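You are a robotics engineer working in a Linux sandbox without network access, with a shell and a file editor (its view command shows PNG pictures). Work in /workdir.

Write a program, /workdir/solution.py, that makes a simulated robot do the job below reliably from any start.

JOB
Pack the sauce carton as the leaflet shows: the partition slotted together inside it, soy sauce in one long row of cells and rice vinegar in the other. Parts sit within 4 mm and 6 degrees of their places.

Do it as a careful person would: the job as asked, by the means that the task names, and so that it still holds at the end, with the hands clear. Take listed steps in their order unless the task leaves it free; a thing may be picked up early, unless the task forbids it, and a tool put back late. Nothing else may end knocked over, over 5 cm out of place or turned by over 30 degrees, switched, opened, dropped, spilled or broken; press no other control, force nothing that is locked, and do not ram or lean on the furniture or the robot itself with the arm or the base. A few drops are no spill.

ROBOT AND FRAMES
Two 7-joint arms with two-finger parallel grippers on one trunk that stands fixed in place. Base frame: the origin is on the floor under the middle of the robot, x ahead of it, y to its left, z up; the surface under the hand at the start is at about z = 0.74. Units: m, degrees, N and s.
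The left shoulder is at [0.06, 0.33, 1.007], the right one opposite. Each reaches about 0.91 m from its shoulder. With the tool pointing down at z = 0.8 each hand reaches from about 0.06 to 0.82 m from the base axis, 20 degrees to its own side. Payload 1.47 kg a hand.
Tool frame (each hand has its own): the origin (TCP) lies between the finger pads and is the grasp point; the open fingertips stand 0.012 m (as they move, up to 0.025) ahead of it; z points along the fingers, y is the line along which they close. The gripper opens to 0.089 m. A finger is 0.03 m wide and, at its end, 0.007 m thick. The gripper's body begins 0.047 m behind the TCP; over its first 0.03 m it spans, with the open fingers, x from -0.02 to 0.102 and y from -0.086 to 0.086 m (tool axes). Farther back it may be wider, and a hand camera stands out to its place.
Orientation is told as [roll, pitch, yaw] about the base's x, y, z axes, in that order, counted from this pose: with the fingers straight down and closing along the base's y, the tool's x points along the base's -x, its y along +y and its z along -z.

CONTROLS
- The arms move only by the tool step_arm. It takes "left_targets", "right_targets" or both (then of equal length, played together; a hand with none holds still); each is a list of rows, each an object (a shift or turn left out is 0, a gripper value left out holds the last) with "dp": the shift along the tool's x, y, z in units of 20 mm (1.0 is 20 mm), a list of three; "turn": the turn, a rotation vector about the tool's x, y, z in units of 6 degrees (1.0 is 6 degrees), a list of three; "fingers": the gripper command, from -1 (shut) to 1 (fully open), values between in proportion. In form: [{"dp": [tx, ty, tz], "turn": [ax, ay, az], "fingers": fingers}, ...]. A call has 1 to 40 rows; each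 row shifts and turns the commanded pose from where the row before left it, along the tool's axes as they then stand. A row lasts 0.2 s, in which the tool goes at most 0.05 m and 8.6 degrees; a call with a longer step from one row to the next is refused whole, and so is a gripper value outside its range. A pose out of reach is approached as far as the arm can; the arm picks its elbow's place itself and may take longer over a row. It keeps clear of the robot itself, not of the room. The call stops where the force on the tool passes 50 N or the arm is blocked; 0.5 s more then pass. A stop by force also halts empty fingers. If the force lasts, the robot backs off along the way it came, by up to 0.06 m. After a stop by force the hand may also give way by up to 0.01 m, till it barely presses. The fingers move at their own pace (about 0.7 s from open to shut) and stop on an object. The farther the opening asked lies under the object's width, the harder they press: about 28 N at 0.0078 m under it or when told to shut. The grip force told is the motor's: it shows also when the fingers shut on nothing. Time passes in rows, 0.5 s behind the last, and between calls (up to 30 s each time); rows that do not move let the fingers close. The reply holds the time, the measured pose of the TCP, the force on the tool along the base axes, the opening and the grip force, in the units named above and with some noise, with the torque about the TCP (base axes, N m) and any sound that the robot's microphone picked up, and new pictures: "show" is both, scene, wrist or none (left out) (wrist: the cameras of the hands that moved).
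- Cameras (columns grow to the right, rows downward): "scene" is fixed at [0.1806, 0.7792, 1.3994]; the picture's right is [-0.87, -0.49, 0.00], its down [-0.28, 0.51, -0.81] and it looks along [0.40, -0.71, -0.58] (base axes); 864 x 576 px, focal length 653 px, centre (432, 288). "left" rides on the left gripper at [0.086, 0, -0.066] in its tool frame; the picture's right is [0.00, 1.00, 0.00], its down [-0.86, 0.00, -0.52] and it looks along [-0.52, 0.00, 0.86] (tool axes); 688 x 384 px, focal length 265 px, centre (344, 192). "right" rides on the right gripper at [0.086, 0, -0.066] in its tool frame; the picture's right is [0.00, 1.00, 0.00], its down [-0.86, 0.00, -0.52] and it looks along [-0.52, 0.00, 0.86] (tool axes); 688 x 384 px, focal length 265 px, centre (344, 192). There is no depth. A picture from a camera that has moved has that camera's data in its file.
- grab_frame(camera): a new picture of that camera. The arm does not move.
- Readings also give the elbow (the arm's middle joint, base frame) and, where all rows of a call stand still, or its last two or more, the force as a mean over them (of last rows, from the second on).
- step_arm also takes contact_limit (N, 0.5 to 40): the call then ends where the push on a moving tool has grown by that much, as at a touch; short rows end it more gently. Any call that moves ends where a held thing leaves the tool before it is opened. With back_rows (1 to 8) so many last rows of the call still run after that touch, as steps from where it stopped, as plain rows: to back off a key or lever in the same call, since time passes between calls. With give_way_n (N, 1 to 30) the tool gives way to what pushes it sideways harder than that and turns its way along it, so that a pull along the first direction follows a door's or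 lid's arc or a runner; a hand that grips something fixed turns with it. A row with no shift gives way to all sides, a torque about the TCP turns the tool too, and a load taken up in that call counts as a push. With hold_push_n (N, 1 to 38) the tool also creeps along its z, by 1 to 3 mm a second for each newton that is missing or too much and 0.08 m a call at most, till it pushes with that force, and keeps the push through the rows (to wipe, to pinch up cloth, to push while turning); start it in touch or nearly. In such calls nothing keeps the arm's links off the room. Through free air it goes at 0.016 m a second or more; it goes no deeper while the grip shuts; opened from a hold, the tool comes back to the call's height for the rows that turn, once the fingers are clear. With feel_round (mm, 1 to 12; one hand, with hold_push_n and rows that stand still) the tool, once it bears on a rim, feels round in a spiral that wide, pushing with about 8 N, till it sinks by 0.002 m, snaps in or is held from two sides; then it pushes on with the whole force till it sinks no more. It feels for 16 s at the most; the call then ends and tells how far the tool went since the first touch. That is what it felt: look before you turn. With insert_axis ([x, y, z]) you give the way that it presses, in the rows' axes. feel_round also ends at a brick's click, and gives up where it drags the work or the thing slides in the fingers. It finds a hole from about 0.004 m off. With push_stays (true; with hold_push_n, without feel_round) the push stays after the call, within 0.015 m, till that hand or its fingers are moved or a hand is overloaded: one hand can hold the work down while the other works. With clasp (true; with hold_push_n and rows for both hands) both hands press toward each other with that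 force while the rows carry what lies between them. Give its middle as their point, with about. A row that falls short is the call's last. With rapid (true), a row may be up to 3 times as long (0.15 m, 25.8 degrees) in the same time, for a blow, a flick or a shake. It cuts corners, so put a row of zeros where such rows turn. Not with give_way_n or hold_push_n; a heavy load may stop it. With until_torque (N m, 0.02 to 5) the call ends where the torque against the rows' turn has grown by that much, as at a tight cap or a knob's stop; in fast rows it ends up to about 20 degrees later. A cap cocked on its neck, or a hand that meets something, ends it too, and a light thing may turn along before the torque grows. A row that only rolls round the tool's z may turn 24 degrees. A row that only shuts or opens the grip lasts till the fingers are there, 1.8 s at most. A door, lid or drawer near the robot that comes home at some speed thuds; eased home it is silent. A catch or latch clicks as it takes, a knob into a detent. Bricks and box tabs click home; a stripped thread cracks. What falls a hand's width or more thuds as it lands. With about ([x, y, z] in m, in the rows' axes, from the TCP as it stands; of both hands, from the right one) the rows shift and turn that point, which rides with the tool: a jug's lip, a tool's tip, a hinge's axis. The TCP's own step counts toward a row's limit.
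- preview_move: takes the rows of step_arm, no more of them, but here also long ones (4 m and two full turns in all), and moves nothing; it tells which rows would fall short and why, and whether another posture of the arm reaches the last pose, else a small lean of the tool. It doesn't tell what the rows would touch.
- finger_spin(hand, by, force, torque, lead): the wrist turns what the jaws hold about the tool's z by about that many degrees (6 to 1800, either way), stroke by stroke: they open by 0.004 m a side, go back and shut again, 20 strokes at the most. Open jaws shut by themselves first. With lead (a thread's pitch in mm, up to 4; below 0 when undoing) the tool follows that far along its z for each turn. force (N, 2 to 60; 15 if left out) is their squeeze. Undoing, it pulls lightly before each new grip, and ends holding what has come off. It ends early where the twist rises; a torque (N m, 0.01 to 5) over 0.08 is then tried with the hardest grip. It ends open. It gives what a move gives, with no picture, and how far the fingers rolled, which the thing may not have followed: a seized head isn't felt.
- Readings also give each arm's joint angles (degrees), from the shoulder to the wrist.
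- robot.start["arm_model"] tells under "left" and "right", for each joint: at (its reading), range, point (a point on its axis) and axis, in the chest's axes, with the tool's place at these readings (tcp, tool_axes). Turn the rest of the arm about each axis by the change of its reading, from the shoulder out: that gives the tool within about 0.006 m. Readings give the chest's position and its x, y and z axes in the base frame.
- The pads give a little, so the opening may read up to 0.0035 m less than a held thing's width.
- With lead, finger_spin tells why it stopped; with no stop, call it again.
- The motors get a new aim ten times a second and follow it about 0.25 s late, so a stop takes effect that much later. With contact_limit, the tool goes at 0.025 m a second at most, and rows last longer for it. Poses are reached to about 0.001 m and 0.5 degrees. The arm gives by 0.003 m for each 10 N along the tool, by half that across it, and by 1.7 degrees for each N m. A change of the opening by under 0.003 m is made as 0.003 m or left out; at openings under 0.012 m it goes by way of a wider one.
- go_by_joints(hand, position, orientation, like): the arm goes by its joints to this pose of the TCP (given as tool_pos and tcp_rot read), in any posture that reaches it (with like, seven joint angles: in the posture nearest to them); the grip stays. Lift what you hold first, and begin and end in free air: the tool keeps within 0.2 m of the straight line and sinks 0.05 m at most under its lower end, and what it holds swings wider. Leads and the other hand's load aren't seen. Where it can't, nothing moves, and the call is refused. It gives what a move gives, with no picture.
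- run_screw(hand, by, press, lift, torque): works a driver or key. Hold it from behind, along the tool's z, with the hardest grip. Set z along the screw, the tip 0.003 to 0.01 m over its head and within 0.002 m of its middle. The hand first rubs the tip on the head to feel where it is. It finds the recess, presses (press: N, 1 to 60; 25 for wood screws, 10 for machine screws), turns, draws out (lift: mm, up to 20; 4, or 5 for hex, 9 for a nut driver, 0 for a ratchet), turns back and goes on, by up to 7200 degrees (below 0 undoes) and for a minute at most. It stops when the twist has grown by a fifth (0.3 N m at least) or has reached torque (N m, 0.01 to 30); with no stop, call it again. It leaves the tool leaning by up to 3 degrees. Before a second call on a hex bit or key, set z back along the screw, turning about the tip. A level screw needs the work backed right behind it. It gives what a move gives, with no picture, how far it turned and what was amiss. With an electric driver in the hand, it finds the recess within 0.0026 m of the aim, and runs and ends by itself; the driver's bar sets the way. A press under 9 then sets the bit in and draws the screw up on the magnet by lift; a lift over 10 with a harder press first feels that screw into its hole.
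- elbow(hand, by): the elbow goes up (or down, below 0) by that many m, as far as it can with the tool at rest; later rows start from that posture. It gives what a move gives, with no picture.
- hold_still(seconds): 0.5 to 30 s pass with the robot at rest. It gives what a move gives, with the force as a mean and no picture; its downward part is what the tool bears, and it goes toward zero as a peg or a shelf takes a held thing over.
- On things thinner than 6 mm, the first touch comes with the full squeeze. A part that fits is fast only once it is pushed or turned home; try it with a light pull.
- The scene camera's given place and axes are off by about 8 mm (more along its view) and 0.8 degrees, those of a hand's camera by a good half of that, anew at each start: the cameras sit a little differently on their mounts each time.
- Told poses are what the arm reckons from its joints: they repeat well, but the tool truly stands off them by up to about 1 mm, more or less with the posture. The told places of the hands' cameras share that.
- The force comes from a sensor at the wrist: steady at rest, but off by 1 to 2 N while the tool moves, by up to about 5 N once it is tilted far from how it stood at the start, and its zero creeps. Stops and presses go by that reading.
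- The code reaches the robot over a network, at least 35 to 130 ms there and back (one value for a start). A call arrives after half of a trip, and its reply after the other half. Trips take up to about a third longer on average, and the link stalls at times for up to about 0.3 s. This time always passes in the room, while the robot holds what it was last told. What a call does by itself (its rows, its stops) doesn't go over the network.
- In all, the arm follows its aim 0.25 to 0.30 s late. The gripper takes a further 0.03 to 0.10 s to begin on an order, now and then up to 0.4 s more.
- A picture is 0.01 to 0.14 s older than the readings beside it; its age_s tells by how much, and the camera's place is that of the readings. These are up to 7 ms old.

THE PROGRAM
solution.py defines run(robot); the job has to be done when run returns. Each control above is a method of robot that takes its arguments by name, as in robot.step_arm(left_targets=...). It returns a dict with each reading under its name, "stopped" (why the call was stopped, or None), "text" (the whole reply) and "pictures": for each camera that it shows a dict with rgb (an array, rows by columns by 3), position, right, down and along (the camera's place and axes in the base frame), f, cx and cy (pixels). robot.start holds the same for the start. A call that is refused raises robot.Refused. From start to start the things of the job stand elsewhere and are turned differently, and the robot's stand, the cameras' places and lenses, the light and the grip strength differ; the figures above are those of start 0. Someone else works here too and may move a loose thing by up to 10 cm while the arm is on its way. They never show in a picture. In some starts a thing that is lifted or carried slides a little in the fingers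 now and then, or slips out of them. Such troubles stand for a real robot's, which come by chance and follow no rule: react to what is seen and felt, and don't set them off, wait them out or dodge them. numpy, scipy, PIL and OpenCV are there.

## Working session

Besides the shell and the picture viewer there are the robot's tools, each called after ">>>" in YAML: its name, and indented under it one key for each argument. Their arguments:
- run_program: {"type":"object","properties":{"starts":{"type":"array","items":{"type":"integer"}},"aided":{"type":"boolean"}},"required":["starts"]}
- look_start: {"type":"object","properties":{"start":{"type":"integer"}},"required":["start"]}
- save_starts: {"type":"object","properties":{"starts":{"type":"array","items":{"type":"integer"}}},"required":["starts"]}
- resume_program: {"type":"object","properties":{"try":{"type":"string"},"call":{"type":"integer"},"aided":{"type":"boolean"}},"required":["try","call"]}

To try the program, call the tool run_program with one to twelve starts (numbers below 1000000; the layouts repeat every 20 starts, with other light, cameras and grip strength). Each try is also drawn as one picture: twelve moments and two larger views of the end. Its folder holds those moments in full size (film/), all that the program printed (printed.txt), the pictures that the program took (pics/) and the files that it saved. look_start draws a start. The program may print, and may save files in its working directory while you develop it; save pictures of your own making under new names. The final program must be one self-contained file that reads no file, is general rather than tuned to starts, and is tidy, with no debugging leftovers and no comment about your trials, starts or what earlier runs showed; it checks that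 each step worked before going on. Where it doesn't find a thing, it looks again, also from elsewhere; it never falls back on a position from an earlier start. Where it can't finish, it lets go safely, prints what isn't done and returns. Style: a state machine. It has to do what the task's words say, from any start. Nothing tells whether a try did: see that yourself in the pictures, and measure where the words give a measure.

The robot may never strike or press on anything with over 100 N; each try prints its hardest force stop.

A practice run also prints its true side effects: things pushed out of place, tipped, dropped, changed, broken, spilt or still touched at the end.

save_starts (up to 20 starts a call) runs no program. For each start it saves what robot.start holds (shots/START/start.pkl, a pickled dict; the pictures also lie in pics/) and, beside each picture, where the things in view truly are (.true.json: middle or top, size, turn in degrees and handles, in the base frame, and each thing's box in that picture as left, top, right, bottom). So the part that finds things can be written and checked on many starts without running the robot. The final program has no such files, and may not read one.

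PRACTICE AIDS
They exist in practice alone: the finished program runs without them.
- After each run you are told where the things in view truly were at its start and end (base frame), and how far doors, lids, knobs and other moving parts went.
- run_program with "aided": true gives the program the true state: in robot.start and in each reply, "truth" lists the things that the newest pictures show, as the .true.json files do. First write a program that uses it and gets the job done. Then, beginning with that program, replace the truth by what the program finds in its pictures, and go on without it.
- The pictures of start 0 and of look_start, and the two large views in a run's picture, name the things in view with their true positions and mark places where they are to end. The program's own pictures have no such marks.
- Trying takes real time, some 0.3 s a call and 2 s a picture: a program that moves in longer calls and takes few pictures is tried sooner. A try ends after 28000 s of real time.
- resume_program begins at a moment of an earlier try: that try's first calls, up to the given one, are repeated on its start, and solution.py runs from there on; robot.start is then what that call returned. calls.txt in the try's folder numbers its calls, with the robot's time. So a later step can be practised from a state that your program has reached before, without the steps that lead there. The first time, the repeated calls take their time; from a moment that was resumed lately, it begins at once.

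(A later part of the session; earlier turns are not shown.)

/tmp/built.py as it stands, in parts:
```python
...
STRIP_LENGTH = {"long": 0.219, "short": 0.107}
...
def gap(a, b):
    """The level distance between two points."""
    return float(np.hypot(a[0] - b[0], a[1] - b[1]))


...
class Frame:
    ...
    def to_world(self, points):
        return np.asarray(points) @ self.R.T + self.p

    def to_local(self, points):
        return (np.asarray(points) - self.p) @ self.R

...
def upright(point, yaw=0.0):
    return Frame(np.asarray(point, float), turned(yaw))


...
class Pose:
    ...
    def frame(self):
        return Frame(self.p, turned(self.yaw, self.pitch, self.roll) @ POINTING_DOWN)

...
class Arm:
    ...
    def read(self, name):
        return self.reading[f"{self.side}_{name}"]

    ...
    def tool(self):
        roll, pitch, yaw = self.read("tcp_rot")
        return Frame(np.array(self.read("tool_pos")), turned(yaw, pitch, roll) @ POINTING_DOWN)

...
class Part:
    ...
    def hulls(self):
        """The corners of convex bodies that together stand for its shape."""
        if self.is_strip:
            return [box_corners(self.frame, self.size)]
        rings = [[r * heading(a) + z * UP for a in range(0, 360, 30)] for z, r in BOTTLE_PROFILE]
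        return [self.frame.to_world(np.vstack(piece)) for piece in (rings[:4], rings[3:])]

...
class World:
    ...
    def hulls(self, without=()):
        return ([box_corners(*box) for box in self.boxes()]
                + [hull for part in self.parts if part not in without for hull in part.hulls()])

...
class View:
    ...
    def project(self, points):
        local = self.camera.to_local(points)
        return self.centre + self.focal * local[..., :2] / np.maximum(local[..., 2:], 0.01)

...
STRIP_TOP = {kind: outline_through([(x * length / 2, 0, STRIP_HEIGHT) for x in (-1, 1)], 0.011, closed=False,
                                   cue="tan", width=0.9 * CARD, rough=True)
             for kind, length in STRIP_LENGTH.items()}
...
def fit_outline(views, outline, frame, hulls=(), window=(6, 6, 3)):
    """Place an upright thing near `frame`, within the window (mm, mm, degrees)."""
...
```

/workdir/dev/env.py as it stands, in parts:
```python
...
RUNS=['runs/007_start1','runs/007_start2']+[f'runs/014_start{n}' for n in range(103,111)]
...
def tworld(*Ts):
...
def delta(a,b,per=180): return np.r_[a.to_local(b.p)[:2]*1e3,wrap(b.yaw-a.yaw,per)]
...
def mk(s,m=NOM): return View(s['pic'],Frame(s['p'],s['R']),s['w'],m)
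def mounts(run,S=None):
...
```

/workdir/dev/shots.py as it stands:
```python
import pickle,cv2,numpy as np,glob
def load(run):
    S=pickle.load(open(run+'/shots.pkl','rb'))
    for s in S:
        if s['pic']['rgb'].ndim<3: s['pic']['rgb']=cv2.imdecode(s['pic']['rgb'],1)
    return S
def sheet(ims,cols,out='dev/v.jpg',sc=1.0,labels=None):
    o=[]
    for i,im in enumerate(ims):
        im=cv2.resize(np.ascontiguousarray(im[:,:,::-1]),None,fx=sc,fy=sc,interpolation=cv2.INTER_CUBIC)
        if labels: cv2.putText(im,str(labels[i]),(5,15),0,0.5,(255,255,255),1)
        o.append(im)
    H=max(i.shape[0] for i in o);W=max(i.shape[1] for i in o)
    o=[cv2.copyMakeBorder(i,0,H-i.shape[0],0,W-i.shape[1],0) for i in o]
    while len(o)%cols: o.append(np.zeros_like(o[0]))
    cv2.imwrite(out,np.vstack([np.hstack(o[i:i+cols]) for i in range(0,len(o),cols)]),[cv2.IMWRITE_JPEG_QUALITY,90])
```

View /workdir/dev/v.jpg

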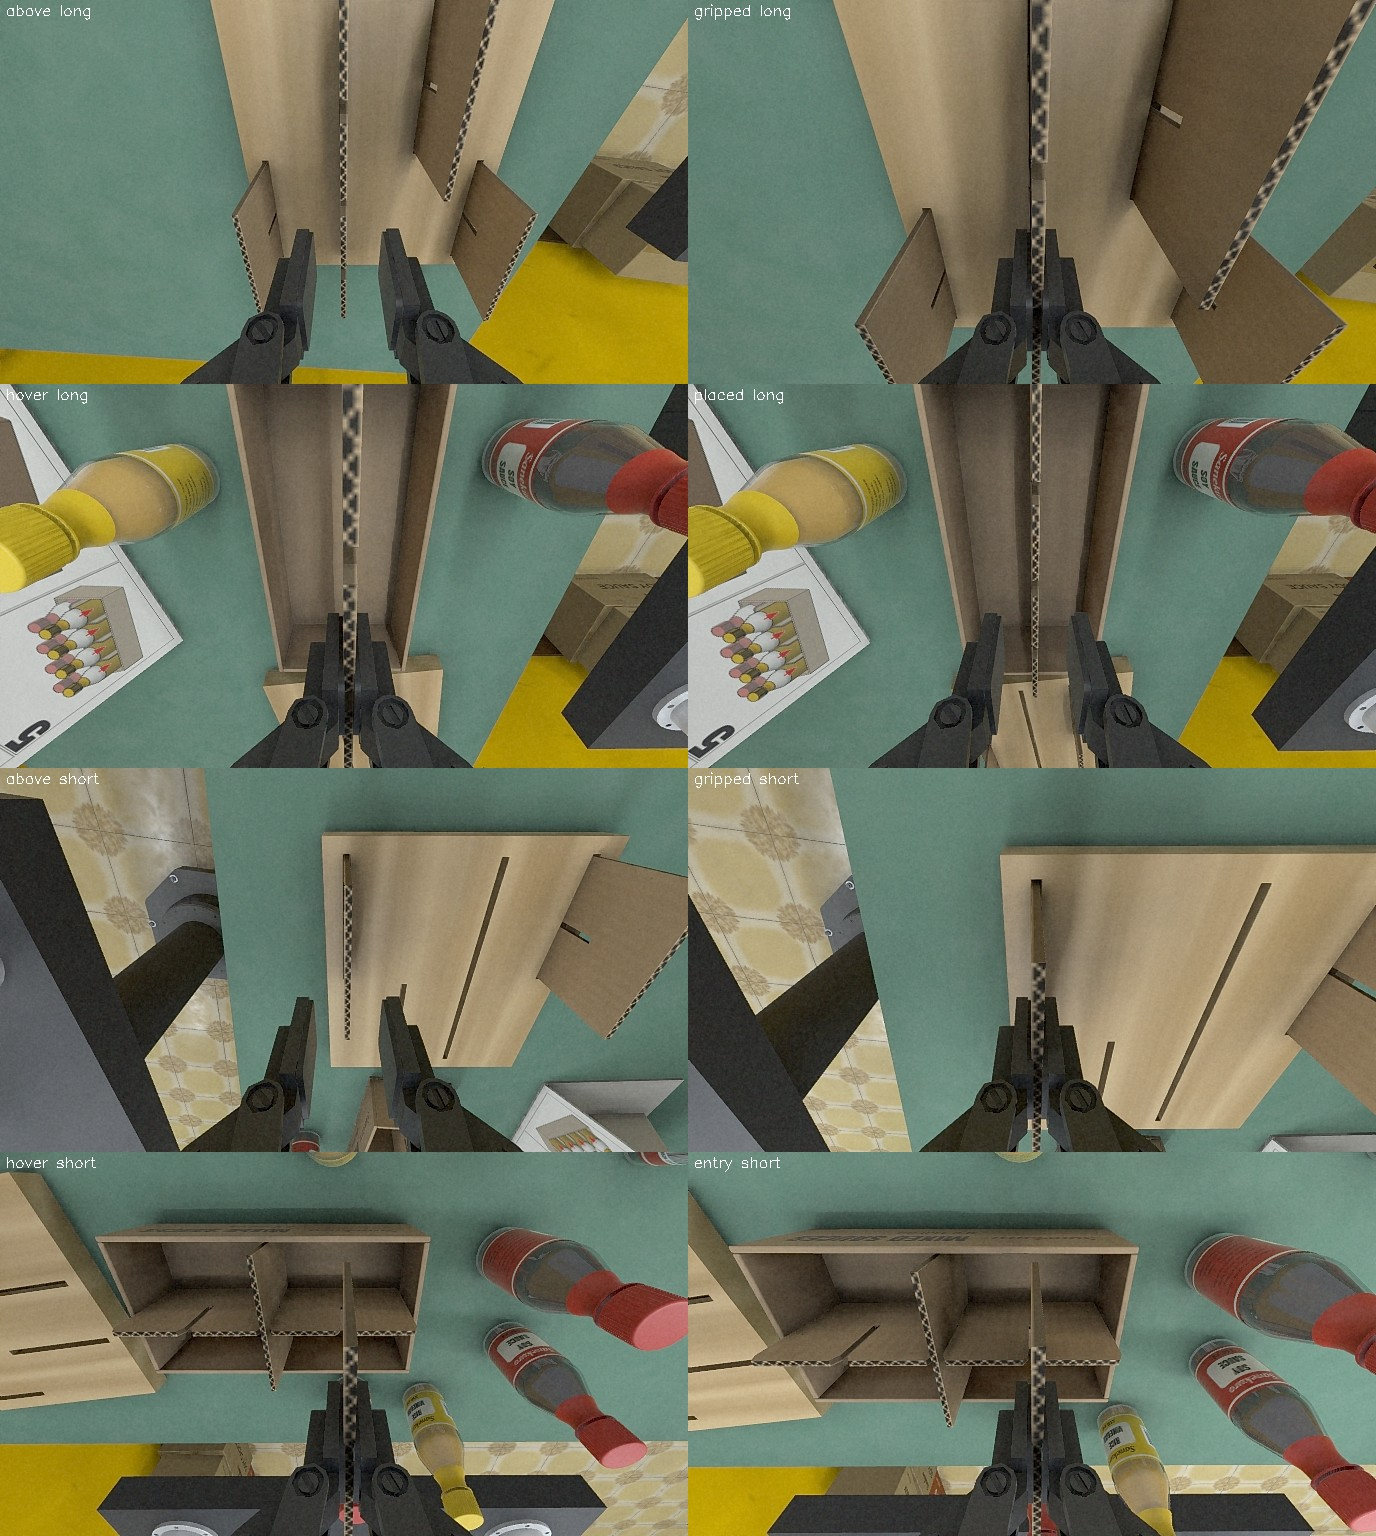

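```bash
cd /workdir; cat > /tmp/t.py <<'E'
exec(open('dev/env.py').read())
rows=[];lab=[]
for run in RUNS:
    S=load(run); M=mounts(run,S)
    for s in S:
        if s['tag'] in('above long','above short'):
            v=mk(s,M[s['cam']]); W=tworld(s['truth'])
            kind=s['tag'].split()[1]
            part=min([p for p in W.parts if p.kind==kind],key=lambda p:gap(p.frame.p,v.tool.p))
            f=part.frame
            if f.R[:,0]@v.tool.R[:,0]<0: f=f@upright([0,0,0],180)
            fit=fit_outline([v],STRIP_TOP[kind],f,W.hulls([part]),(0.01,8,5))
            print(run[-3:],kind,np.round(delta(f,fit.frame),2),fit.seen,round(fit.support,2),np.round(fit.doubt,2))
            xs=np.arange(-0.125,0.125,0.0002); ys=np.arange(-0.004,0.0041,0.0002)
            P=np.stack([*np.meshgrid(xs,ys),np.full((len(ys),len(xs)),0.09)],-1)
            px=v.project(fit.frame.to_world(P)).astype(np.float32)
            im=cv2.remap(v.rgb,px,None,cv2.INTER_CUBIC); im=(np.clip((im/255.)**0.7,0,1)*255).astype(np.uint8)
            for x in (-1,1): im[:4,int(625+x*STRIP_LENGTH[kind]/2/0.0002)]=(255,0,0)
            rows.append(im)
sheet(rows[:32],1)
E
python3 /tmp/t.py
```

```text
rt1 long [-0.    0.12  0.41] 19 0.94 [0.01 0.15 0.14]
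rt1 short [-0.    1.07  0.5 ] 10 1.0 [0.01 0.19 0.36]
rt1 short [-0.   -0.63  0.4 ] 10 1.0 [0.01 0.2  0.37]
rt1 short [0.01 0.48 0.41] 10 1.0 [0.01 0.2  0.36]
rt2 long [-0.    0.23 -0.22] 19 0.98 [0.01 0.13 0.12]
rt2 short [ 0.   -0.1  -0.28] 10 1.0 [0.01 0.18 0.33]
rt2 short [-0.   -0.13 -0.09] 10 1.0 [0.01 0.18 0.33]
rt2 short [ 0.    0.17 -0.17] 10 1.0 [0.01 0.18 0.33]
103 long [ 0.   -0.69 -0.33] 19 0.92 [0.01 0.16 0.15]
103 short [-0.   -0.39 -0.24] 10 1.0 [0.01 0.2  0.37]
103 short [ 0.    0.25 -0.27] 10 0.9 [0.01 0.2  0.36]
103 short [-0.    0.29 -0.32] 10 0.9 [0.01 0.2  0.36]
104 long [-0.    2.   -0.03] 19 0.95 [0.01 0.14 0.13]
104 short [0.   1.57 0.07] 10 1.0 [0.01 0.19 0.35]
104 short [ 0.   -1.03 -0.13] 10 1.0 [0.01 0.19 0.35]
104 short [-0.   -1.44 -0.1 ] 10 1.0 [0.01 0.19 0.35]
105 long [-0.   -0.08 -0.01] 18 0.94 [0.01 0.14 0.14]
105 short [-0.    0.08  0.15] 10 1.0 [0.01 0.18 0.33]
105 short [-0.   -0.16  0.03] 10 1.0 [0.01 0.18 0.33]
106 long [0.   0.37 0.02] 19 0.92 [0.01 0.15 0.14]
106 short [0.   0.25 0.07] 10 1.0 [0.01 0.19 0.36]
106 short [ 0.   -0.25  0.04] 10 1.0 [0.01 0.19 0.36]
106 short [-0.    0.19  0.07] 10 1.0 [0.01 0.2  0.36]
107 long [ 0.   -0.47  0.09] 18 0.93 [0.01 0.15 0.15]
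107 short [ 0.   -0.08  0.07] 10 1.0 [0.01 0.19 0.35]
107 short [-0.   -0.85  0.07] 10 1.0 [0.01 0.19 0.35]
107 short [-0.   -0.4  -0.01] 10 1.0 [0.01 0.19 0.35]
108 long [-0.    1.02  0.26] 19 0.98 [0.01 0.14 0.13]
108 short [0.   0.95 0.23] 10 1.0 [0.01 0.19 0.34]
108 short [ 0.   -0.16  0.29] 10 1.0 [0.01 0.19 0.34]
108 short [0.   0.7  0.22] 10 1.0 [0.01 0.19 0.34]
109 long [-0.    0.19  0.09] 19 0.91 [0.01 0.16 0.14]
109 short [-0.    0.87  0.06] 10 1.0 [0.01 0.2  0.39]
109 short [-0.    1.    0.04] 10 1.0 [0.01 0.19 0.35]
110 long [ 0.    0.21 -0.1 ] 18 1.0 [0.01 0.14 0.14]
110 short [-0.   -0.29 -0.01] 10 1.0 [0.01 0.18 0.33]
110 short [ 0.   -0.04 -0.03] 10 1.0 [0.01 0.18 0.33]
110 short [ 0.    0.19 -0.05] 10 1.0 [0.01 0.18 0.33]
```

View /workdir/dev/v.jpg

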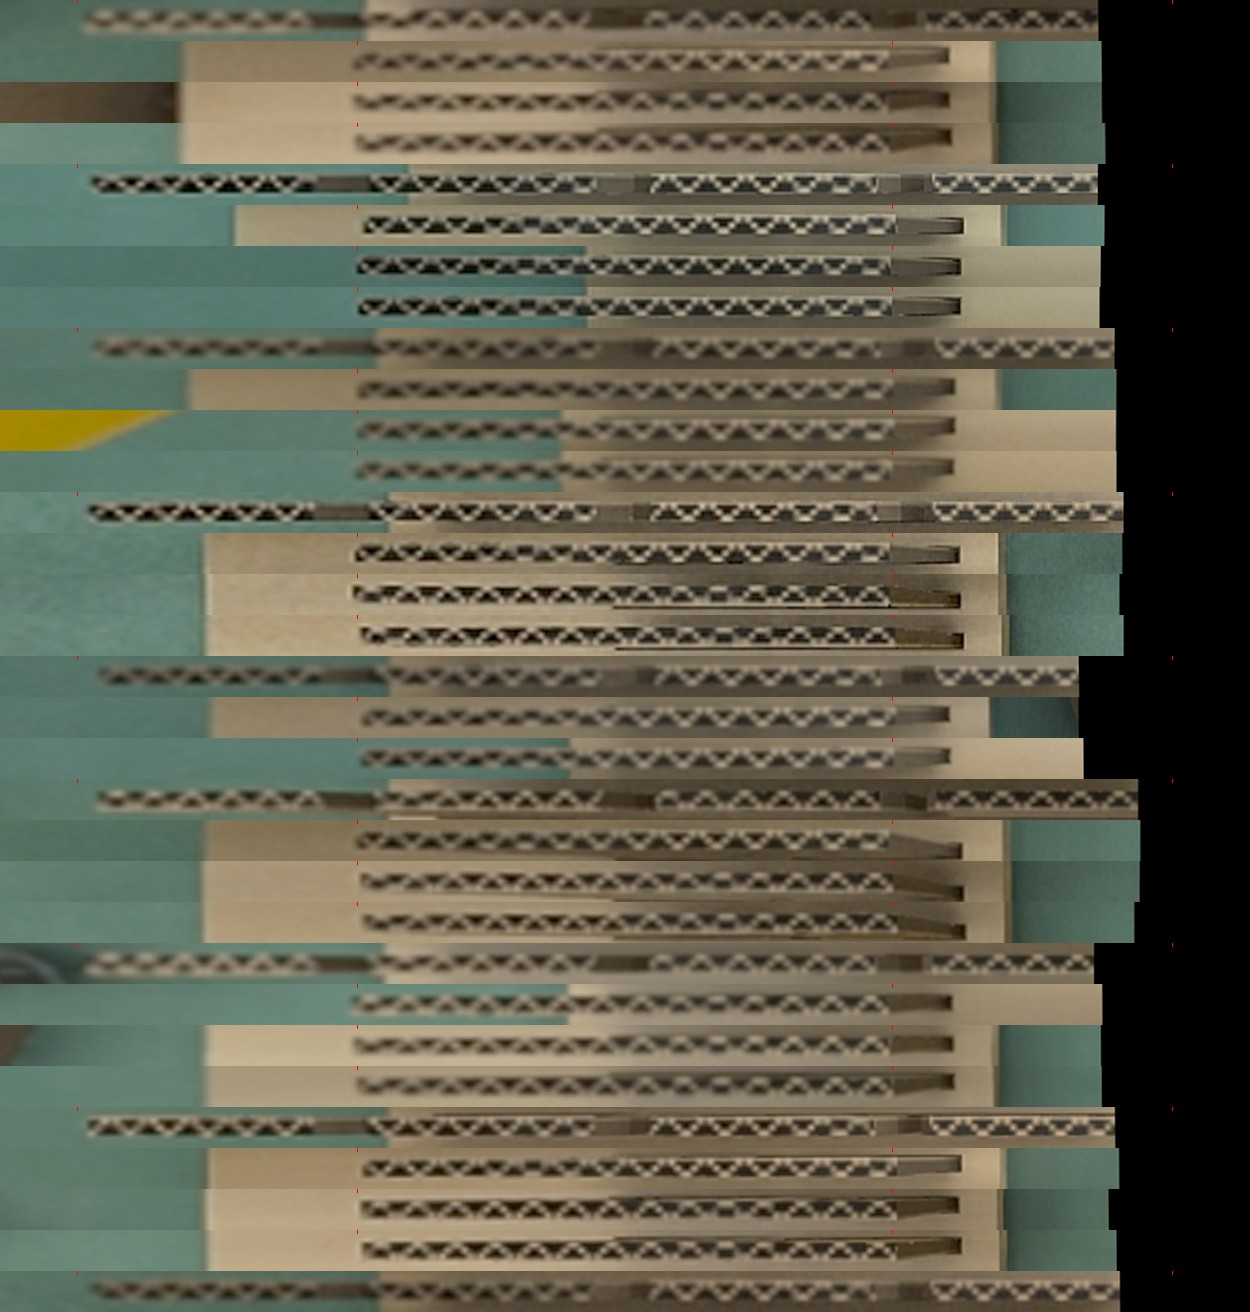

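```bash
cd /workdir; for d in runs/007_start* runs/014_start*; do echo == $d; cat $d/log.txt $d/printed.txt 2>/dev/null | grep -B1 -E "SLIDE|MOVED|SETBACK|NO PLAN|part now|off [^0]|off 0\.|early|late" | grep -v "^--" | grep -v "end \[" | cut -c1-170; done
```

```text
== runs/007_start1
long [0. 0.] left pitch 0 winds 264 100 t 61.0
     SLIDE t 81.0 z 0.904 carry [-0.1  0.1  4.4] tilt 0 w 0.004 21.3
   in: off 0 True 0.0048
   MOVED long [0.627 0.09  0.744] [-0.028  0.006 -0.01 ] 40 hand [0.626 0.09  0.9  ]
   in: off 0 True 0.0362
   MOVED short [0.627 0.09  0.744] [ 0.002 -0.001  0.033] 6 hand [0.627 0.09  0.9  ]
   in: off 0 True 0.0364
   MOVED short [0.614 0.035 0.744] [ 0.003 -0.001  0.033] 6 hand [0.615 0.035 0.9  ]
   in: off 0 True 0.0607
   in: off 0.0015 True 0.0351
   MOVED short [0.64  0.145 0.744] [ 0.002 -0.001  0.033] 6 hand [0.638 0.145 0.9  ]
soy [-0.084  0.028] right pitch 33 winds 180 180 t 35.4
   MOVED short [0.632 0.088 0.777] [ 0.003  0.013 -0.002] 14 hand [0.676 0.167 1.001]
   MOVED short [0.644 0.143 0.777] [ 0.003  0.016 -0.006] 18 hand [0.676 0.167 1.001]
     SLIDE t 184.5 z 1.001 carry [-4.8 -0.4 -1.9] tilt 3 w 0.026 23.1
   SETBACK the right arm did not get to its pose: out of reach t 184.5 [0.676 0.167 1.001] w 0.026 carry
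     part now [0.674, 0.166, 0.934] 3 was [ 0.482 -0.005  0.74 ] 0.026
   MOVED carton [-0.009  0.002  0.   ] 1.0
   MOVED soy [0.674 0.166 0.859] [ 0.025 -0.106 -0.171] 90 hand [0.677 0.167 1.   ]
     part now [0.699, 0.06, 0.763] 90
soy [-0.084  0.028] right pitch 33 winds 180 210 t 190.4
   SETBACK the right arm did not get to its pose: out of reach t 193.5 [ 0.594 -0.195  0.946] w 0.0504 carry
     part now [0.593, -0.191, 0.815] 0 was [ 0.593 -0.191  0.74 ] 0.0504
     part now [0.593, -0.191, 0.815] 0
soy [-0.084  0.028] right pitch 33 winds 180 210 t 197.8
   MOVED carton [0.    0.007 0.   ] 2.0
   MOVED short [0.636 0.167 0.777] [-0.001  0.009 -0.007] 26 hand [0.663 0.168 0.989]
   MOVED carton [-0.002  0.017  0.   ] 4.0
   MOVED short [0.623 0.2   0.772] [-0.007  0.001  0.011] 19 hand [0.659 0.182 0.946]
   in: off 0 True 0.0617
   MOVED short [0.616 0.201 0.783] [ 0.002 -0.008  0.005] 12 hand [0.658 0.181 0.99 ]
   MOVED short [0.618 0.193 0.788] [-0.003  0.009  0.001] 18 hand [0.658 0.181 0.946]
   in: off 0.0015 True 0.0618
   MOVED short [0.614 0.202 0.789] [ 0.001 -0.007  0.005] 13 hand [0.656 0.182 0.99 ]
   MOVED short [0.615 0.195 0.794] [-0.001  0.006 -0.001] 17 hand [0.661 0.181 0.946]
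   in: off -0.0015 True 0.0619
   MOVED short [0.614 0.202 0.793] [ 0.001 -0.007  0.003] 13 hand [0.66  0.182 0.99 ]
   MOVED short [0.615 0.195 0.796] [-0.001  0.008 -0.003] 18 hand [0.656 0.181 0.946]
   in: off 0.003 True 0.0616
   MOVED short [0.614 0.203 0.793] [ 0.002 -0.007  0.002] 13 hand [0.656 0.182 0.989]
   MOVED short [0.616 0.196 0.795] [ 0.001  0.006 -0.004] 18 hand [0.662 0.182 0.946]
   in: off -0.003 True 0.0618
   MOVED short [0.617 0.202 0.791] [ 0.002 -0.007  0.002] 13 hand [0.661 0.182 0.99 ]
   MOVED carton [-0.008  0.005  0.   ] 1.0
   MOVED long [0.592 0.126 0.735] [ 0.001  0.    -0.012] 59 hand [0.662 0.183 0.99 ]
   MOVED short [0.61  0.066 0.781] [-0.008  0.002  0.002] 9 hand [0.662 0.183 0.99 ]
   MOVED short [0.614 0.138 0.777] [-0.004 -0.016 -0.008] 7 hand [0.662 0.183 0.99 ]
   MOVED short [0.61  0.2   0.793] [ 0.002 -0.006 -0.019] 12 hand [0.662 0.183 0.99 ]
   MOVED soy [0.64  0.208 0.744] [-0.05  -0.05  -0.018] 59 hand [0.662 0.183 0.99 ]
   in: off 0 True 0.0658
   in: off 0.0015 True 0.0668
   in: off -0.0015 True 0.0649
   in: off 0.003 True 0.0667
   in: off -0.003 True 0.064
   MOVED soy [0.637 0.152 0.744] [-0.037  0.001  0.029] 73 hand [0.639 0.155 0.99 ]
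soy [0.028 0.028] right pitch 15 winds 180 150 t 287.5
     SLIDE t 297.5 z 0.894 lift [-3.2 -0.7 13.7] tilt 0 w 0.0264 23.1
   MOVED short [0.602 0.068 0.783] [ 0.005 -0.001 -0.014] 3 hand [0.636 0.097 1.008]
   SETBACK the right arm did not get to its pose: out of reach t 304.3 [0.636 0.097 1.008] w 0.0264 carry
     part now [0.637, 0.101, 0.928] 2 was [ 0.415 -0.407  0.74 ] 0.0264
   MOVED short [0.606 0.067 0.768] [ 0.001 -0.008 -0.002] 12 hand [0.635 0.097 1.007]
   MOVED short [0.61  0.126 0.767] [0.002 0.017 0.008] 19 hand [0.635 0.097 1.007]
   MOVED short [0.612 0.195 0.77 ] [-0.001  0.033 -0.007] 63 hand [0.635 0.097 1.007]
   MOVED soy [0.599 0.153 0.773] [-0.007  0.051 -0.023] 85 hand [0.635 0.097 1.007]
   MOVED soy [0.637 0.101 0.853] [ 0.005  0.019 -0.108] 69 hand [0.635 0.097 1.007]
     part now [0.642, 0.12, 0.82] 69
soy [0.028125 0.02825  0.004   ] NO PLAN
soy [0.084375 0.02825  0.004   ] NO PLAN
vinegar [-0.084 -0.028] left pitch 0 winds 180 150 t 169.6
     SLIDE t 329.7 z 0.988 carry [ 45.7  53.6 110.7] tilt 35 w 0.0 18.9
   SETBACK the left arm did not get to its pose: stopped in row 7 (left hand): the held thing left the tool; the commanded pose is now the measured one t 329.7 [0.572 0.0
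     part now [0.569, -0.01, 0.813] 35 was [ 0.563 -0.108  0.74 ] 0.0
     part now [0.569, -0.01, 0.813] 35
vinegar [-0.084 -0.028] left pitch 33 winds 180 150 t 334.5
   SETBACK the left arm did not get to its pose: out of reach t 351.9 [0.583 0.212 0.988] w 0.026 insert
     part now [0.582, 0.213, 0.919] 1 was [ 0.71  -0.144  0.74 ] 0.026
   MOVED short [0.612 0.229 0.76 ] [0.002 0.    0.006] 43 hand [0.584 0.212 0.986]
   MOVED short [0.606 0.059 0.765] [-0.002 -0.007 -0.001] 19 hand [0.584 0.212 0.986]
   MOVED short [0.611 0.141 0.775] [ 0.001 -0.01  -0.007] 22 hand [0.584 0.212 0.986]
   MOVED soy [0.591 0.205 0.745] [ 0.    -0.01  -0.006] 81 hand [0.584 0.212 0.986]
   MOVED soy [0.59  0.161 0.727] [ 0.    -0.013 -0.001] 61 hand [0.584 0.212 0.986]
   MOVED vinegar [0.582 0.213 0.844] [-0.271  0.016 -0.18 ] 110 hand [0.584 0.212 0.986]
   MOVED vinegar [0.311 0.229 0.664] [-0.011 -0.001 -0.042] 123 hand [0.584 0.212 0.986]
     part now [0.3, 0.228, 0.697] 123
vinegar [-0.084 -0.028] right pitch 40 winds 180 120 t 315.4
   MOVED vinegar [0.3   0.228 0.622] [-0.117  0.228 -0.673] 90 hand [0.3   0.5   1.095]
     text ['heard: thud']
   SETBACK the left arm did not get to its pose: out of reach t 315.4 [ 0.299 -0.498  1.099] w 0.0499 insert
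     part now [0.661, -0.271, 0.815] 0 was [ 0.71  -0.144  0.74 ] 0.0499
     part now [0.661, -0.271, 0.815] 0
vinegar [-0.028125 -0.02825   0.004   ] NO PLAN
vinegar [ 0.028 -0.028] right pitch 15 winds 180 150 t 365.0
   SETBACK the right arm did not get to its pose: out of reach t 370.1 [ 0.657 -0.272  0.939] w 0.0499 insert
     part now [0.661, -0.271, 0.815] 0 was [ 0.661 -0.271  0.74 ] 0.0499
     part now [0.661, -0.271, 0.815] 0
vinegar [ 0.028 -0.028] right pitch 15 winds 180 150 t 374.3
   MOVED vinegar [ 0.569 -0.01   0.738] [-0.078  0.017 -0.049] 90 hand [0.578 0.1   0.989]
   in: off 0 True 0.0811
   in: off 0.0015 True 0.0805
   in: off -0.0015 True 0.0802
   in: off 0.003 True 0.0793
   in: off -0.003 True 0.0803
   MOVED vinegar [0.58  0.099 0.744] [-0.138  0.028 -0.055] 90 hand [0.58  0.102 0.99 ]
vinegar [ 0.084 -0.028] right pitch 25 winds 180 180 t 411.4
   MOVED long [0.597 0.125 0.716] [ 0.002  0.    -0.01 ] 83 hand [0.578 0.043 0.976]
   MOVED short [0.612 0.13  0.761] [-0.002 -0.003 -0.006] 18 hand [0.578 0.043 0.976]
   MOVED short [0.604 0.049 0.761] [ 0.001  0.001 -0.011] 24 hand [0.578 0.043 0.976]
   MOVED short [0.614 0.229 0.765] [ 0.    -0.004 -0.013] 19 hand [0.578 0.043 0.976]
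   MOVED soy [0.639 0.115 0.74 ] [-0.003 -0.004 -0.005] 59 hand [0.578 0.043 0.976]
   in: off 0 True 0.092
   MOVED long [0.599 0.125 0.706] [ 0.     0.    -0.005] 90 hand [0.577 0.042 0.974]
   MOVED short [0.614 0.225 0.751] [-0.002  0.006 -0.004] 13 hand [0.577 0.042 0.974]
   MOVED short [0.61  0.127 0.755] [-0.003 -0.002 -0.009] 17 hand [0.577 0.042 0.974]
   MOVED short [0.605 0.049 0.749] [ 0.    -0.015 -0.009] 37 hand [0.577 0.042 0.974]
   MOVED soy [0.636 0.11  0.735] [-0.012 -0.006 -0.012] 66 hand [0.577 0.042 0.974]
   in: off 0.0015 True 0.0899
   in: off -0.0015 True 0.0562
   in: off 0.003 True 0.061
   in: off -0.003 True 0.0548
   MOVED short [0.605 0.033 0.74 ] [ 0.001  0.007 -0.003] 43 hand [0.581 0.044 0.99 ]
   MOVED soy [0.589 0.201 0.736] [ 0.002  0.003 -0.008] 61 hand [0.581 0.044 0.99 ]
   MOVED vinegar [0.578 0.042 0.744] [-0.017 -0.028  0.02 ] 72 hand [0.581 0.044 0.99 ]
== runs/007_start2
long [0. 0.] left pitch 0 winds 117 269 t 63.3
     SLIDE t 78.5 z 0.903 carry [ 0.7 -1.   4.6] tilt 0 w 0.0039 25.8
   in: off 0 True 0.0044
   MOVED long [ 0.39  -0.095  0.744] [ 0.016 -0.02  -0.011] 43 hand [ 0.39  -0.094  0.9  ]
   in: off 0 True 0.0342
   MOVED short [ 0.39  -0.095  0.744] [-0.001  0.003  0.032] 6 hand [ 0.39  -0.095  0.9  ]
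   in: off 0 True 0.0355
   MOVED short [ 0.345 -0.129  0.744] [-0.001  0.002  0.032] 6 hand [ 0.345 -0.129  0.9  ]
short [-0.056  0.   ] left pitch 0 winds 108 173 t 133.7
     SLIDE t 151.0 z 0.932 carry [ 0.  -0.5  3.6] tilt 0 w 0.0039 25.6
   in: off 0 True 0.0385
   MOVED short [ 0.435 -0.061  0.744] [-0.001  0.002  0.032] 6 hand [ 0.434 -0.061  0.9  ]
soy [-0.084  0.028] right pitch 0 winds 180 180 t 36.4
   MOVED carton [ 0.006 -0.009  0.   ] 0.0
   MOVED long [ 0.412 -0.124  0.733] [-0.    -0.     0.007] 58 hand [ 0.475 -0.067  0.934]
   MOVED short [ 0.35  -0.136  0.776] [ 0.008 -0.009  0.013] 9 hand [ 0.475 -0.067  0.934]
   MOVED short [ 0.395 -0.101  0.776] [ 0.008 -0.01   0.013] 9 hand [ 0.475 -0.067  0.934]
   MOVED short [ 0.44  -0.068  0.776] [ 0.008 -0.01   0.013] 9 hand [ 0.475 -0.067  0.934]
   in: off 0 True 0.0504
   MOVED carton [-0.001  0.006  0.   ] -3.0
   MOVED long [ 0.41  -0.119  0.74 ] [ 0.     0.001 -0.007] 43 hand [ 0.474 -0.067  0.99 ]
   MOVED short [ 0.402 -0.105  0.789] [-0.007  0.01  -0.013] 6 hand [ 0.474 -0.067  0.99 ]
   MOVED short [ 0.448 -0.075  0.789] [-0.008  0.011 -0.012] 6 hand [ 0.474 -0.067  0.99 ]
   MOVED short [ 0.355 -0.137  0.789] [-0.008  0.01  -0.013] 6 hand [ 0.474 -0.067  0.99 ]
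   in: off 0.0015 True 0.0482
   in: off -0.0015 True 0.0466
   MOVED short [ 0.448 -0.074  0.776] [-0.01  -0.005 -0.002] 13 hand [ 0.472 -0.068  0.93 ]
     SLIDE t 205.4 z 0.93 insert [-0.4  0.1  4.7] tilt 0 w 0.0261 28.1
   in: off 0.003 True 0.0462
   in: off -0.003 True 0.0399
   MOVED soy [ 0.491 -0.084  0.744] [-0.03   0.049  0.   ] 0 hand [ 0.477 -0.066  0.99 ]
soy [-0.028  0.028] right pitch 25 winds 180 180 t 216.6
   MOVED carton [-0.003  0.006  0.   ] -3.0
   MOVED short [ 0.44  -0.074  0.775] [0.005 0.004 0.001] 7 hand [ 0.442 -0.113  0.99 ]
   in: off 0 True 0.0593
   in: off 0.0015 True 0.0597
   in: off -0.0015 True 0.0589
   in: off 0.003 True 0.059
   in: off -0.003 True 0.0589
   MOVED long [ 0.41  -0.115  0.733] [ 0.003 -0.005  0.002] 39 hand [ 0.442 -0.109  0.99 ]
   MOVED soy [ 0.436 -0.106  0.744] [-0.002  0.011 -0.014] 54 hand [ 0.442 -0.109  0.99 ]
   in: off 0 True 0.0584
   in: off 0.0015 True 0.0587
   in: off -0.0015 True 0.057
   in: off 0.003 True 0.0574
   in: off -0.003 True 0.0563
   MOVED soy [ 0.385 -0.132  0.744] [-0.003  0.011 -0.014] 54 hand [ 0.389 -0.132  0.99 ]
soy [0.084 0.028] right pitch 0 winds 180 180 t 311.8
     SLIDE t 325.2 z 0.99 carry [ 26.5  82.9 110.7] tilt 0 w 0.0 22.1
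   SETBACK the right arm did not get to its pose: stopped in row 5 (right hand): the held thing left the tool; the commanded pose is now the measured one t 325.2 [ 0.347 
     part now [0.358, -0.481, 0.815] 0 was [ 0.353 -0.499  0.74 ] 0.0
     part now [0.358, -0.481, 0.815] 0
soy [0.084 0.028] right pitch 0 winds 180 180 t 330.2
     SLIDE t 339.0 z 0.892 lift [ 2.   0.2 12.4] tilt 0 w 0.0264 27.0
   MOVED short [ 0.336 -0.121  0.776] [0.005 0.002 0.001] 8 hand [ 0.336 -0.159  0.991]
   in: off 0 True 0.0732
   in: off 0.0015 True 0.0718
   in: off -0.0015 True 0.073
   in: off 0.003 True 0.0706
   in: off -0.003 True 0.0716
   MOVED soy [ 0.334 -0.156  0.744] [-0.001  0.01  -0.015] 55 hand [ 0.338 -0.158  0.989]
vinegar [-0.084 -0.028] right pitch 0 winds 180 180 t 373.4
   MOVED carton [-0.015  0.032  0.   ] -10.0
   MOVED short [ 0.33  -0.074  0.778] [-0.007 -0.002  0.001] 8 hand [ 0.459 -0.03   0.991]
   MOVED short [ 0.38  -0.059  0.778] [0.008 0.004 0.   ] 8 hand [ 0.459 -0.03   0.991]
     SLIDE t 387.3 z 0.991 carry [-51.3   0.3 -24.2] tilt 53 w 0.0264 27.4
   MOVED soy [ 0.361 -0.086  0.729] [0.001 0.026 0.017] 22 hand [ 0.459 -0.03   0.991]
   MOVED soy [ 0.362 -0.06   0.746] [-0.004  0.007  0.   ] 15 hand [ 0.453 -0.01   0.99 ]
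     SLIDE t 388.5 z 0.99 insert [-1.3  0.3 -3. ] tilt 56 w 0.0264 27.9
   MOVED soy [ 0.358 -0.052  0.746] [-0.014 -0.012 -0.001] 23 hand [ 0.454 -0.009  0.919]
     SLIDE t 393.9 z 0.919 insert [-11.5  -1.3 -35.6] tilt 89 w 0.0261 27.8
   in: off 0 True 0.0351
   MOVED soy [ 0.344 -0.064  0.745] [ 0.012 -0.022 -0.017] 57 hand [ 0.454 -0.009  0.99 ]
   in: off 0.0015 True 0.0351
   in: off -0.0015 True 0.0349
   MOVED short [ 0.388 -0.055  0.779] [0.014 0.007 0.003] 33 hand [ 0.454 -0.008  0.95 ]
   MOVED short [ 0.32  -0.076  0.778] [-0.019 -0.001  0.013] 36 hand [ 0.454 -0.008  0.95 ]
   MOVED vinegar [ 0.453 -0.008  0.744] [-0.086  0.089 -0.055] 90 hand [ 0.454 -0.008  0.95 ]
vinegar [-0.028125 -0.02825   0.004   ] NO PLAN
   in: off 0 True 0.069
   in: off 0.0015 True 0.0696
   in: off -0.0015 True 0.068
   in: off 0.003 True 0.0706
   in: off -0.003 True 0.0663
   MOVED vinegar [ 0.346 -0.042  0.744] [-0.039  0.127 -0.055] 90 hand [ 0.347 -0.04   0.99 ]
vinegar [ 0.084 -0.028] right pitch 0 winds 180 150 t 458.5
   MOVED short [ 0.299 -0.077  0.79 ] [-0.043 -0.006 -0.052] 159 hand [ 0.292 -0.059  0.99 ]
   in: off 0 True 0.0693
   in: off 0.0015 True 0.0694
   in: off -0.0015 True 0.0666
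   in: off 0.003 True 0.0694
   in: off -0.003 True 0.0656
   MOVED vinegar [ 0.292 -0.059  0.744] [-0.036  0.13  -0.055] 90 hand [ 0.293 -0.056  0.99 ]
== runs/014_start103
short [0. 0.] left pitch 0 winds 119 201 t 98.0
     SLIDE t 112.2 z 0.932 carry [ 0.6 -0.1  3.8] tilt 0 w 0.004 25.2
vinegar [-0.084 -0.028] right pitch 15 winds 180 180 t 270.5
     SLIDE t 281.8 z 0.991 carry [-70.7 -15.9  96.1] tilt 0 w 0.0 18.0
   SETBACK the right arm did not get to its pose: stopped in row 4 (right hand): the held thing left the tool; the commanded pose is now the measured one t 281.8 [0.448 0
     part now [0.404, 0.008, 0.815] 0 was [0.402 0.004 0.74 ] 0.0
     part now [0.404, 0.008, 0.815] 0
vinegar [-0.028 -0.028] right pitch 0 winds 180 180 t 308.6
   SETBACK the right arm did not get to its pose: out of reach t 323.6 [ 0.575 -0.006  1.065] w 0.026 carry
     part now [0.575, -0.005, 0.999] 0 was [ 0.6   -0.214  0.74 ] 0.026
   MOVED vinegar [ 0.575 -0.005  0.924] [-0.13  -0.013 -0.235] 90 hand [ 0.575 -0.006  1.065]
     text ['heard: thud']
     part now [0.445, -0.018, 0.764] 90
vinegar [-0.028 -0.028] right pitch 0 winds 180 180 t 337.4
   SETBACK the right arm did not get to its pose: out of reach t 354.6 [ 0.586 -0.012  1.06 ] w 0.026 carry
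     part now [0.585, -0.012, 0.994] 0 was [ 0.71  -0.464  0.74 ] 0.026
   MOVED vinegar [ 0.445 -0.018  0.689] [-0.035  0.114  0.   ] 90 hand [ 0.586 -0.012  1.06 ]
   MOVED vinegar [ 0.585 -0.012  0.919] [-0.334 -0.048 -0.585] 30 hand [ 0.586 -0.012  1.06 ]
   MOVED vinegar [ 0.251 -0.06   0.334] [-0.019  0.002 -0.179] 34 hand [ 0.586 -0.012  1.06 ]
     part now [0.232, -0.058, 0.23] 34
    no route
   MOVED vinegar [0.411 0.1   0.689] [0.003 0.011 0.   ] 90 hand [ 0.245 -0.067  0.592]
   MOVED vinegar [ 0.232 -0.058  0.155] [ 0.041 -0.024 -0.187] 73 hand [ 0.245 -0.067  0.592]
vinegar [ 0.028125 -0.02825   0.004   ] NO PLAN
vinegar [ 0.084375 -0.02825   0.004   ] NO PLAN
== runs/014_start104
short [0. 0.] left pitch 0 winds 101 207 t 92.5
     SLIDE t 107.4 z 0.932 carry [-0.4 -1.8 -0.1] tilt 1 w 0.004 25.6
== runs/014_start105
short [0.05625 0.      0.004  ] NO PLAN
== runs/014_start106
short [0.056 0.   ] left pitch 0 winds 259 127 t 118.3
     SLIDE t 137.9 z 0.932 carry [ 1.8  1.2 -0.2] tilt 1 w 0.004 25.6
short [-0.056  0.   ] left pitch 0 winds 262 135 t 146.4
     SLIDE t 166.0 z 0.931 carry [2.6 0.1 1. ] tilt 0 w 0.004 25.5
== runs/014_start107
== runs/014_start108
== runs/014_start109
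short [-0.05625  0.       0.004  ] NO PLAN
== runs/014_start110
soy [0.084 0.028] right pitch 0 winds 180 180 t 38.7
   SETBACK the right arm did not get to its pose: out of reach t 195.8 [0.512 0.07  0.99 ] w 0.026 carry
     part now [0.513, 0.069, 0.924] 0 was [ 0.536 -0.031  0.74 ] 0.026
   MOVED soy [0.513 0.069 0.849] [-0.055  0.007 -0.066] 46 hand [0.511 0.069 0.99 ]
     part now [0.458, 0.076, 0.858] 46
soy [0.084 0.028] right pitch 0 winds 180 180 t 206.0
   SETBACK the right arm did not get to its pose: out of reach t 220.9 [0.505 0.024 1.116] w 0.026 carry
     part now [0.504, 0.024, 1.05] 1 was [ 0.53  -0.146  0.74 ] 0.026
   MOVED soy [0.504 0.024 0.975] [-0.001 -0.115 -0.286] 90 hand [0.505 0.024 1.116]
     part now [0.503, -0.091, 0.764] 90
   in: off 0 True 0.0898
   in: off 0.0015 True 0.0901
   in: off -0.0015 True 0.0854
   in: off 0.003 True 0.0873
   in: off -0.003 True 0.0004
soy [0.028 0.028] right pitch 15 winds 180 150 t 278.9
   MOVED leaflet [ 0.005 -0.007  0.   ]
   SETBACK touch on way down t 285.7 [ 0.736 -0.141  0.886] w 0.0504 insert
     part now [0.736, -0.14, 0.815] 0 was [ 0.736 -0.14   0.74 ] 0.0504
     part now [0.736, -0.14, 0.815] 0
soy [-0.028125  0.02825   0.004   ] NO PLAN
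soy [-0.084375  0.02825   0.004   ] NO PLAN
vinegar [ 0.084 -0.028] left pitch 15 winds 180 210 t 176.7
     SLIDE t 337.3 z 0.991 carry [16.4  0.3  1.2] tilt 16 w 0.026 24.0
   MOVED soy [0.46  0.077 0.784] [ 0.001 -0.004  0.005] 27 hand [0.486 0.076 0.921]
     SLIDE t 342.4 z 0.921 insert [11.1 -0.  -1.7] tilt 28 w 0.026 24.0
   in: off 0 True 0.0373
   in: off 0.0015 True 0.0379
   in: off -0.0015 True 0.0309
   MOVED vinegar [0.486 0.077 0.744] [ 0.052  0.002 -0.004] 29 hand [0.487 0.076 0.95 ]
vinegar [ 0.028 -0.028] right pitch 15 winds 180 60 t 321.1
   MOVED soy [0.434 0.138 0.744] [0.007 0.004 0.001] 7 hand [0.431 0.08  0.992]
   MOVED soy [0.46  0.072 0.789] [ 0.036  0.011 -0.029] 77 hand [0.431 0.08  0.992]
   MOVED vinegar [0.538 0.079 0.74 ] [ 0.013  0.085 -0.039] 80 hand [0.431 0.08  0.992]
   MOVED vinegar [0.551 0.164 0.701] [ 0.007  0.012 -0.012] 99 hand [0.431 0.08  0.992]
   MOVED soy [0.441 0.144 0.745] [-0.007 -0.007 -0.001] 0 hand [0.43  0.083 0.973]
   MOVED soy [0.496 0.083 0.76 ] [ 0.05  -0.01  -0.033] 53 hand [0.43  0.083 0.973]
   MOVED vinegar [0.558 0.178 0.689] [0.029 0.006 0.   ] 90 hand [0.43  0.083 0.973]
   in: off 0 True 0.0892
   in: off 0.0015 True 0.0892
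   in: off -0.0015 True -0.0002
```

```bash
cd /workdir; cat > /tmp/t.py <<'E'
exec(open('dev/env.py').read())
out=[]
for n in range(40):
    T=[]
    for f in glob.glob(f'shots/{n}/pics/*.true.json')+glob.glob(f'shots/{n}/*.true.json'): 
        j=json.load(open(f)); T.append(j if isinstance(j,list) else j.get('things',j))
    W=tworld(*T)
    if W.holder is None: continue
    st=[p for p in W.parts if p.is_strip]
    H=W.holder
    l=[p for p in st if p.kind=='long']
    if l and H.to_local(l[0].frame.p)[1]<0: H=H@upright([0,0,0],180)
    if n<20: print(n,np.round(H.p[:2],3),round(H.yaw),[tuple(np.round(H.to_local(p.frame.p)[:2]*1e3,1)) for p in sorted(st,key=lambda p:H.to_local(p.frame.p)[1])])
E
python3 /tmp/t.py | sed 's/np.float64//g'
```

```text
0 [0.533 0.37 ] -84 [((-58.8), (-90.4)), ((57.6), (-35.2)), ((-0.4), (25.2)), ((-58.0), (89.5))]
1 [0.537 0.368] -92 [((-57.9), (-90.1)), ((58.3), (-35.0)), ((-0.9), (25.0)), ((-59.2), (90.0))]
2 [0.497 0.223] -75 [((-58.0), (-89.0)), ((57.9), (-35.2)), ((0.7), (25.7)), ((-57.4), (91.0))]
3 [0.537 0.344] -67 [((-58.9), (-90.1)), ((57.8), (-35.4)), ((-0.2), (25.1)), ((-57.6), (89.6))]
4 [0.552 0.369] -82 [((-58.2), (-90.8)), ((57.6), (-35.4)), ((0.4), (24.2)), ((-57.1), (89.8))]
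5 [0.62  0.252] -87 [((-58.8), (-90.0)), ((57.2), (-35.0)), ((-0.7), (25.1)), ((-58.4), (90.2))]
6 [0.515 0.361] -88 [((-58.2), (-90.0)), ((57.8), (-35.0)), ((-0.1), (25.0)), ((-57.9), (90.1))]
7 [0.42  0.369] -98 [((-58.0), (-90.0)), ((57.3), (-34.4)), ((-0.5), (25.2)), ((-59.1), (89.7))]
8 [0.567 0.233] -100 [((-57.2), (-90.3)), ((58.0), (-35.5)), ((0.8), (24.5)), ((-57.4), (89.4))]
9 [0.365 0.31 ] -79 [((-58.2), (-89.5)), ((58.4), (-34.8)), ((-0.1), (25.5)), ((-57.9), (89.7))]
10 [0.399 0.385] -80 [((57.9), (-34.6)), ((0.4), (25.3)), ((-58.2), (90.5))]
11 [0.557 0.223] -63 [((-57.9), (-89.5)), ((58.3), (-35.3)), ((0.6), (25.5)), ((-57.0), (90.8))]
12 [0.617 0.21 ] -95 [((-57.3), (-90.3)), ((58.3), (-35.1)), ((-0.2), (25.1)), ((-58.1), (90.3))]
13 [0.605 0.267] -92 [((-57.9), (-90.1)), ((58.2), (-34.0)), ((0.1), (25.0)), ((-58.2), (90.0))]
14 [0.525 0.305] -93 [((-57.4), (-90.1)), ((58.9), (-35.0)), ((0.7), (25.1)), ((-57.7), (89.1))]
16 [0.36  0.309] -97 [((-58.5), (-89.8)), ((57.7), (-35.2)), ((0.1), (24.2)), ((-57.4), (89.7))]
17 [0.593 0.375] -87 [((-56.8), (-90.2)), ((58.2), (-35.1)), ((0.3), (25.0)), ((-58.4), (89.2))]
19 [0.354 0.422] -86 [((-58.4), (-89.1)), ((57.7), (-35.1)), ((-0.3), (25.1)), ((-57.8), (90.3))]
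```

```bash
cd /workdir; cat > /tmp/t.py <<'E'
exec(open('dev/env.py').read())
S=load(RUNS[3])
a=[s for s in S if s['tag'].endswith('soy')]; b=[s for s in S if s['tag'].endswith('vinegar')]
sel=[a[10],a[11],a[13],a[14],b[15],b[16],b[18],b[19]]
sheet([(np.clip((s['pic']['rgb']/255.)**0.7,0,1)*255).astype(np.uint8) for s in sel],2,labels=[s['tag'] for s in sel])
E
python3 /tmp/t.py
```

```text
(no output)
```

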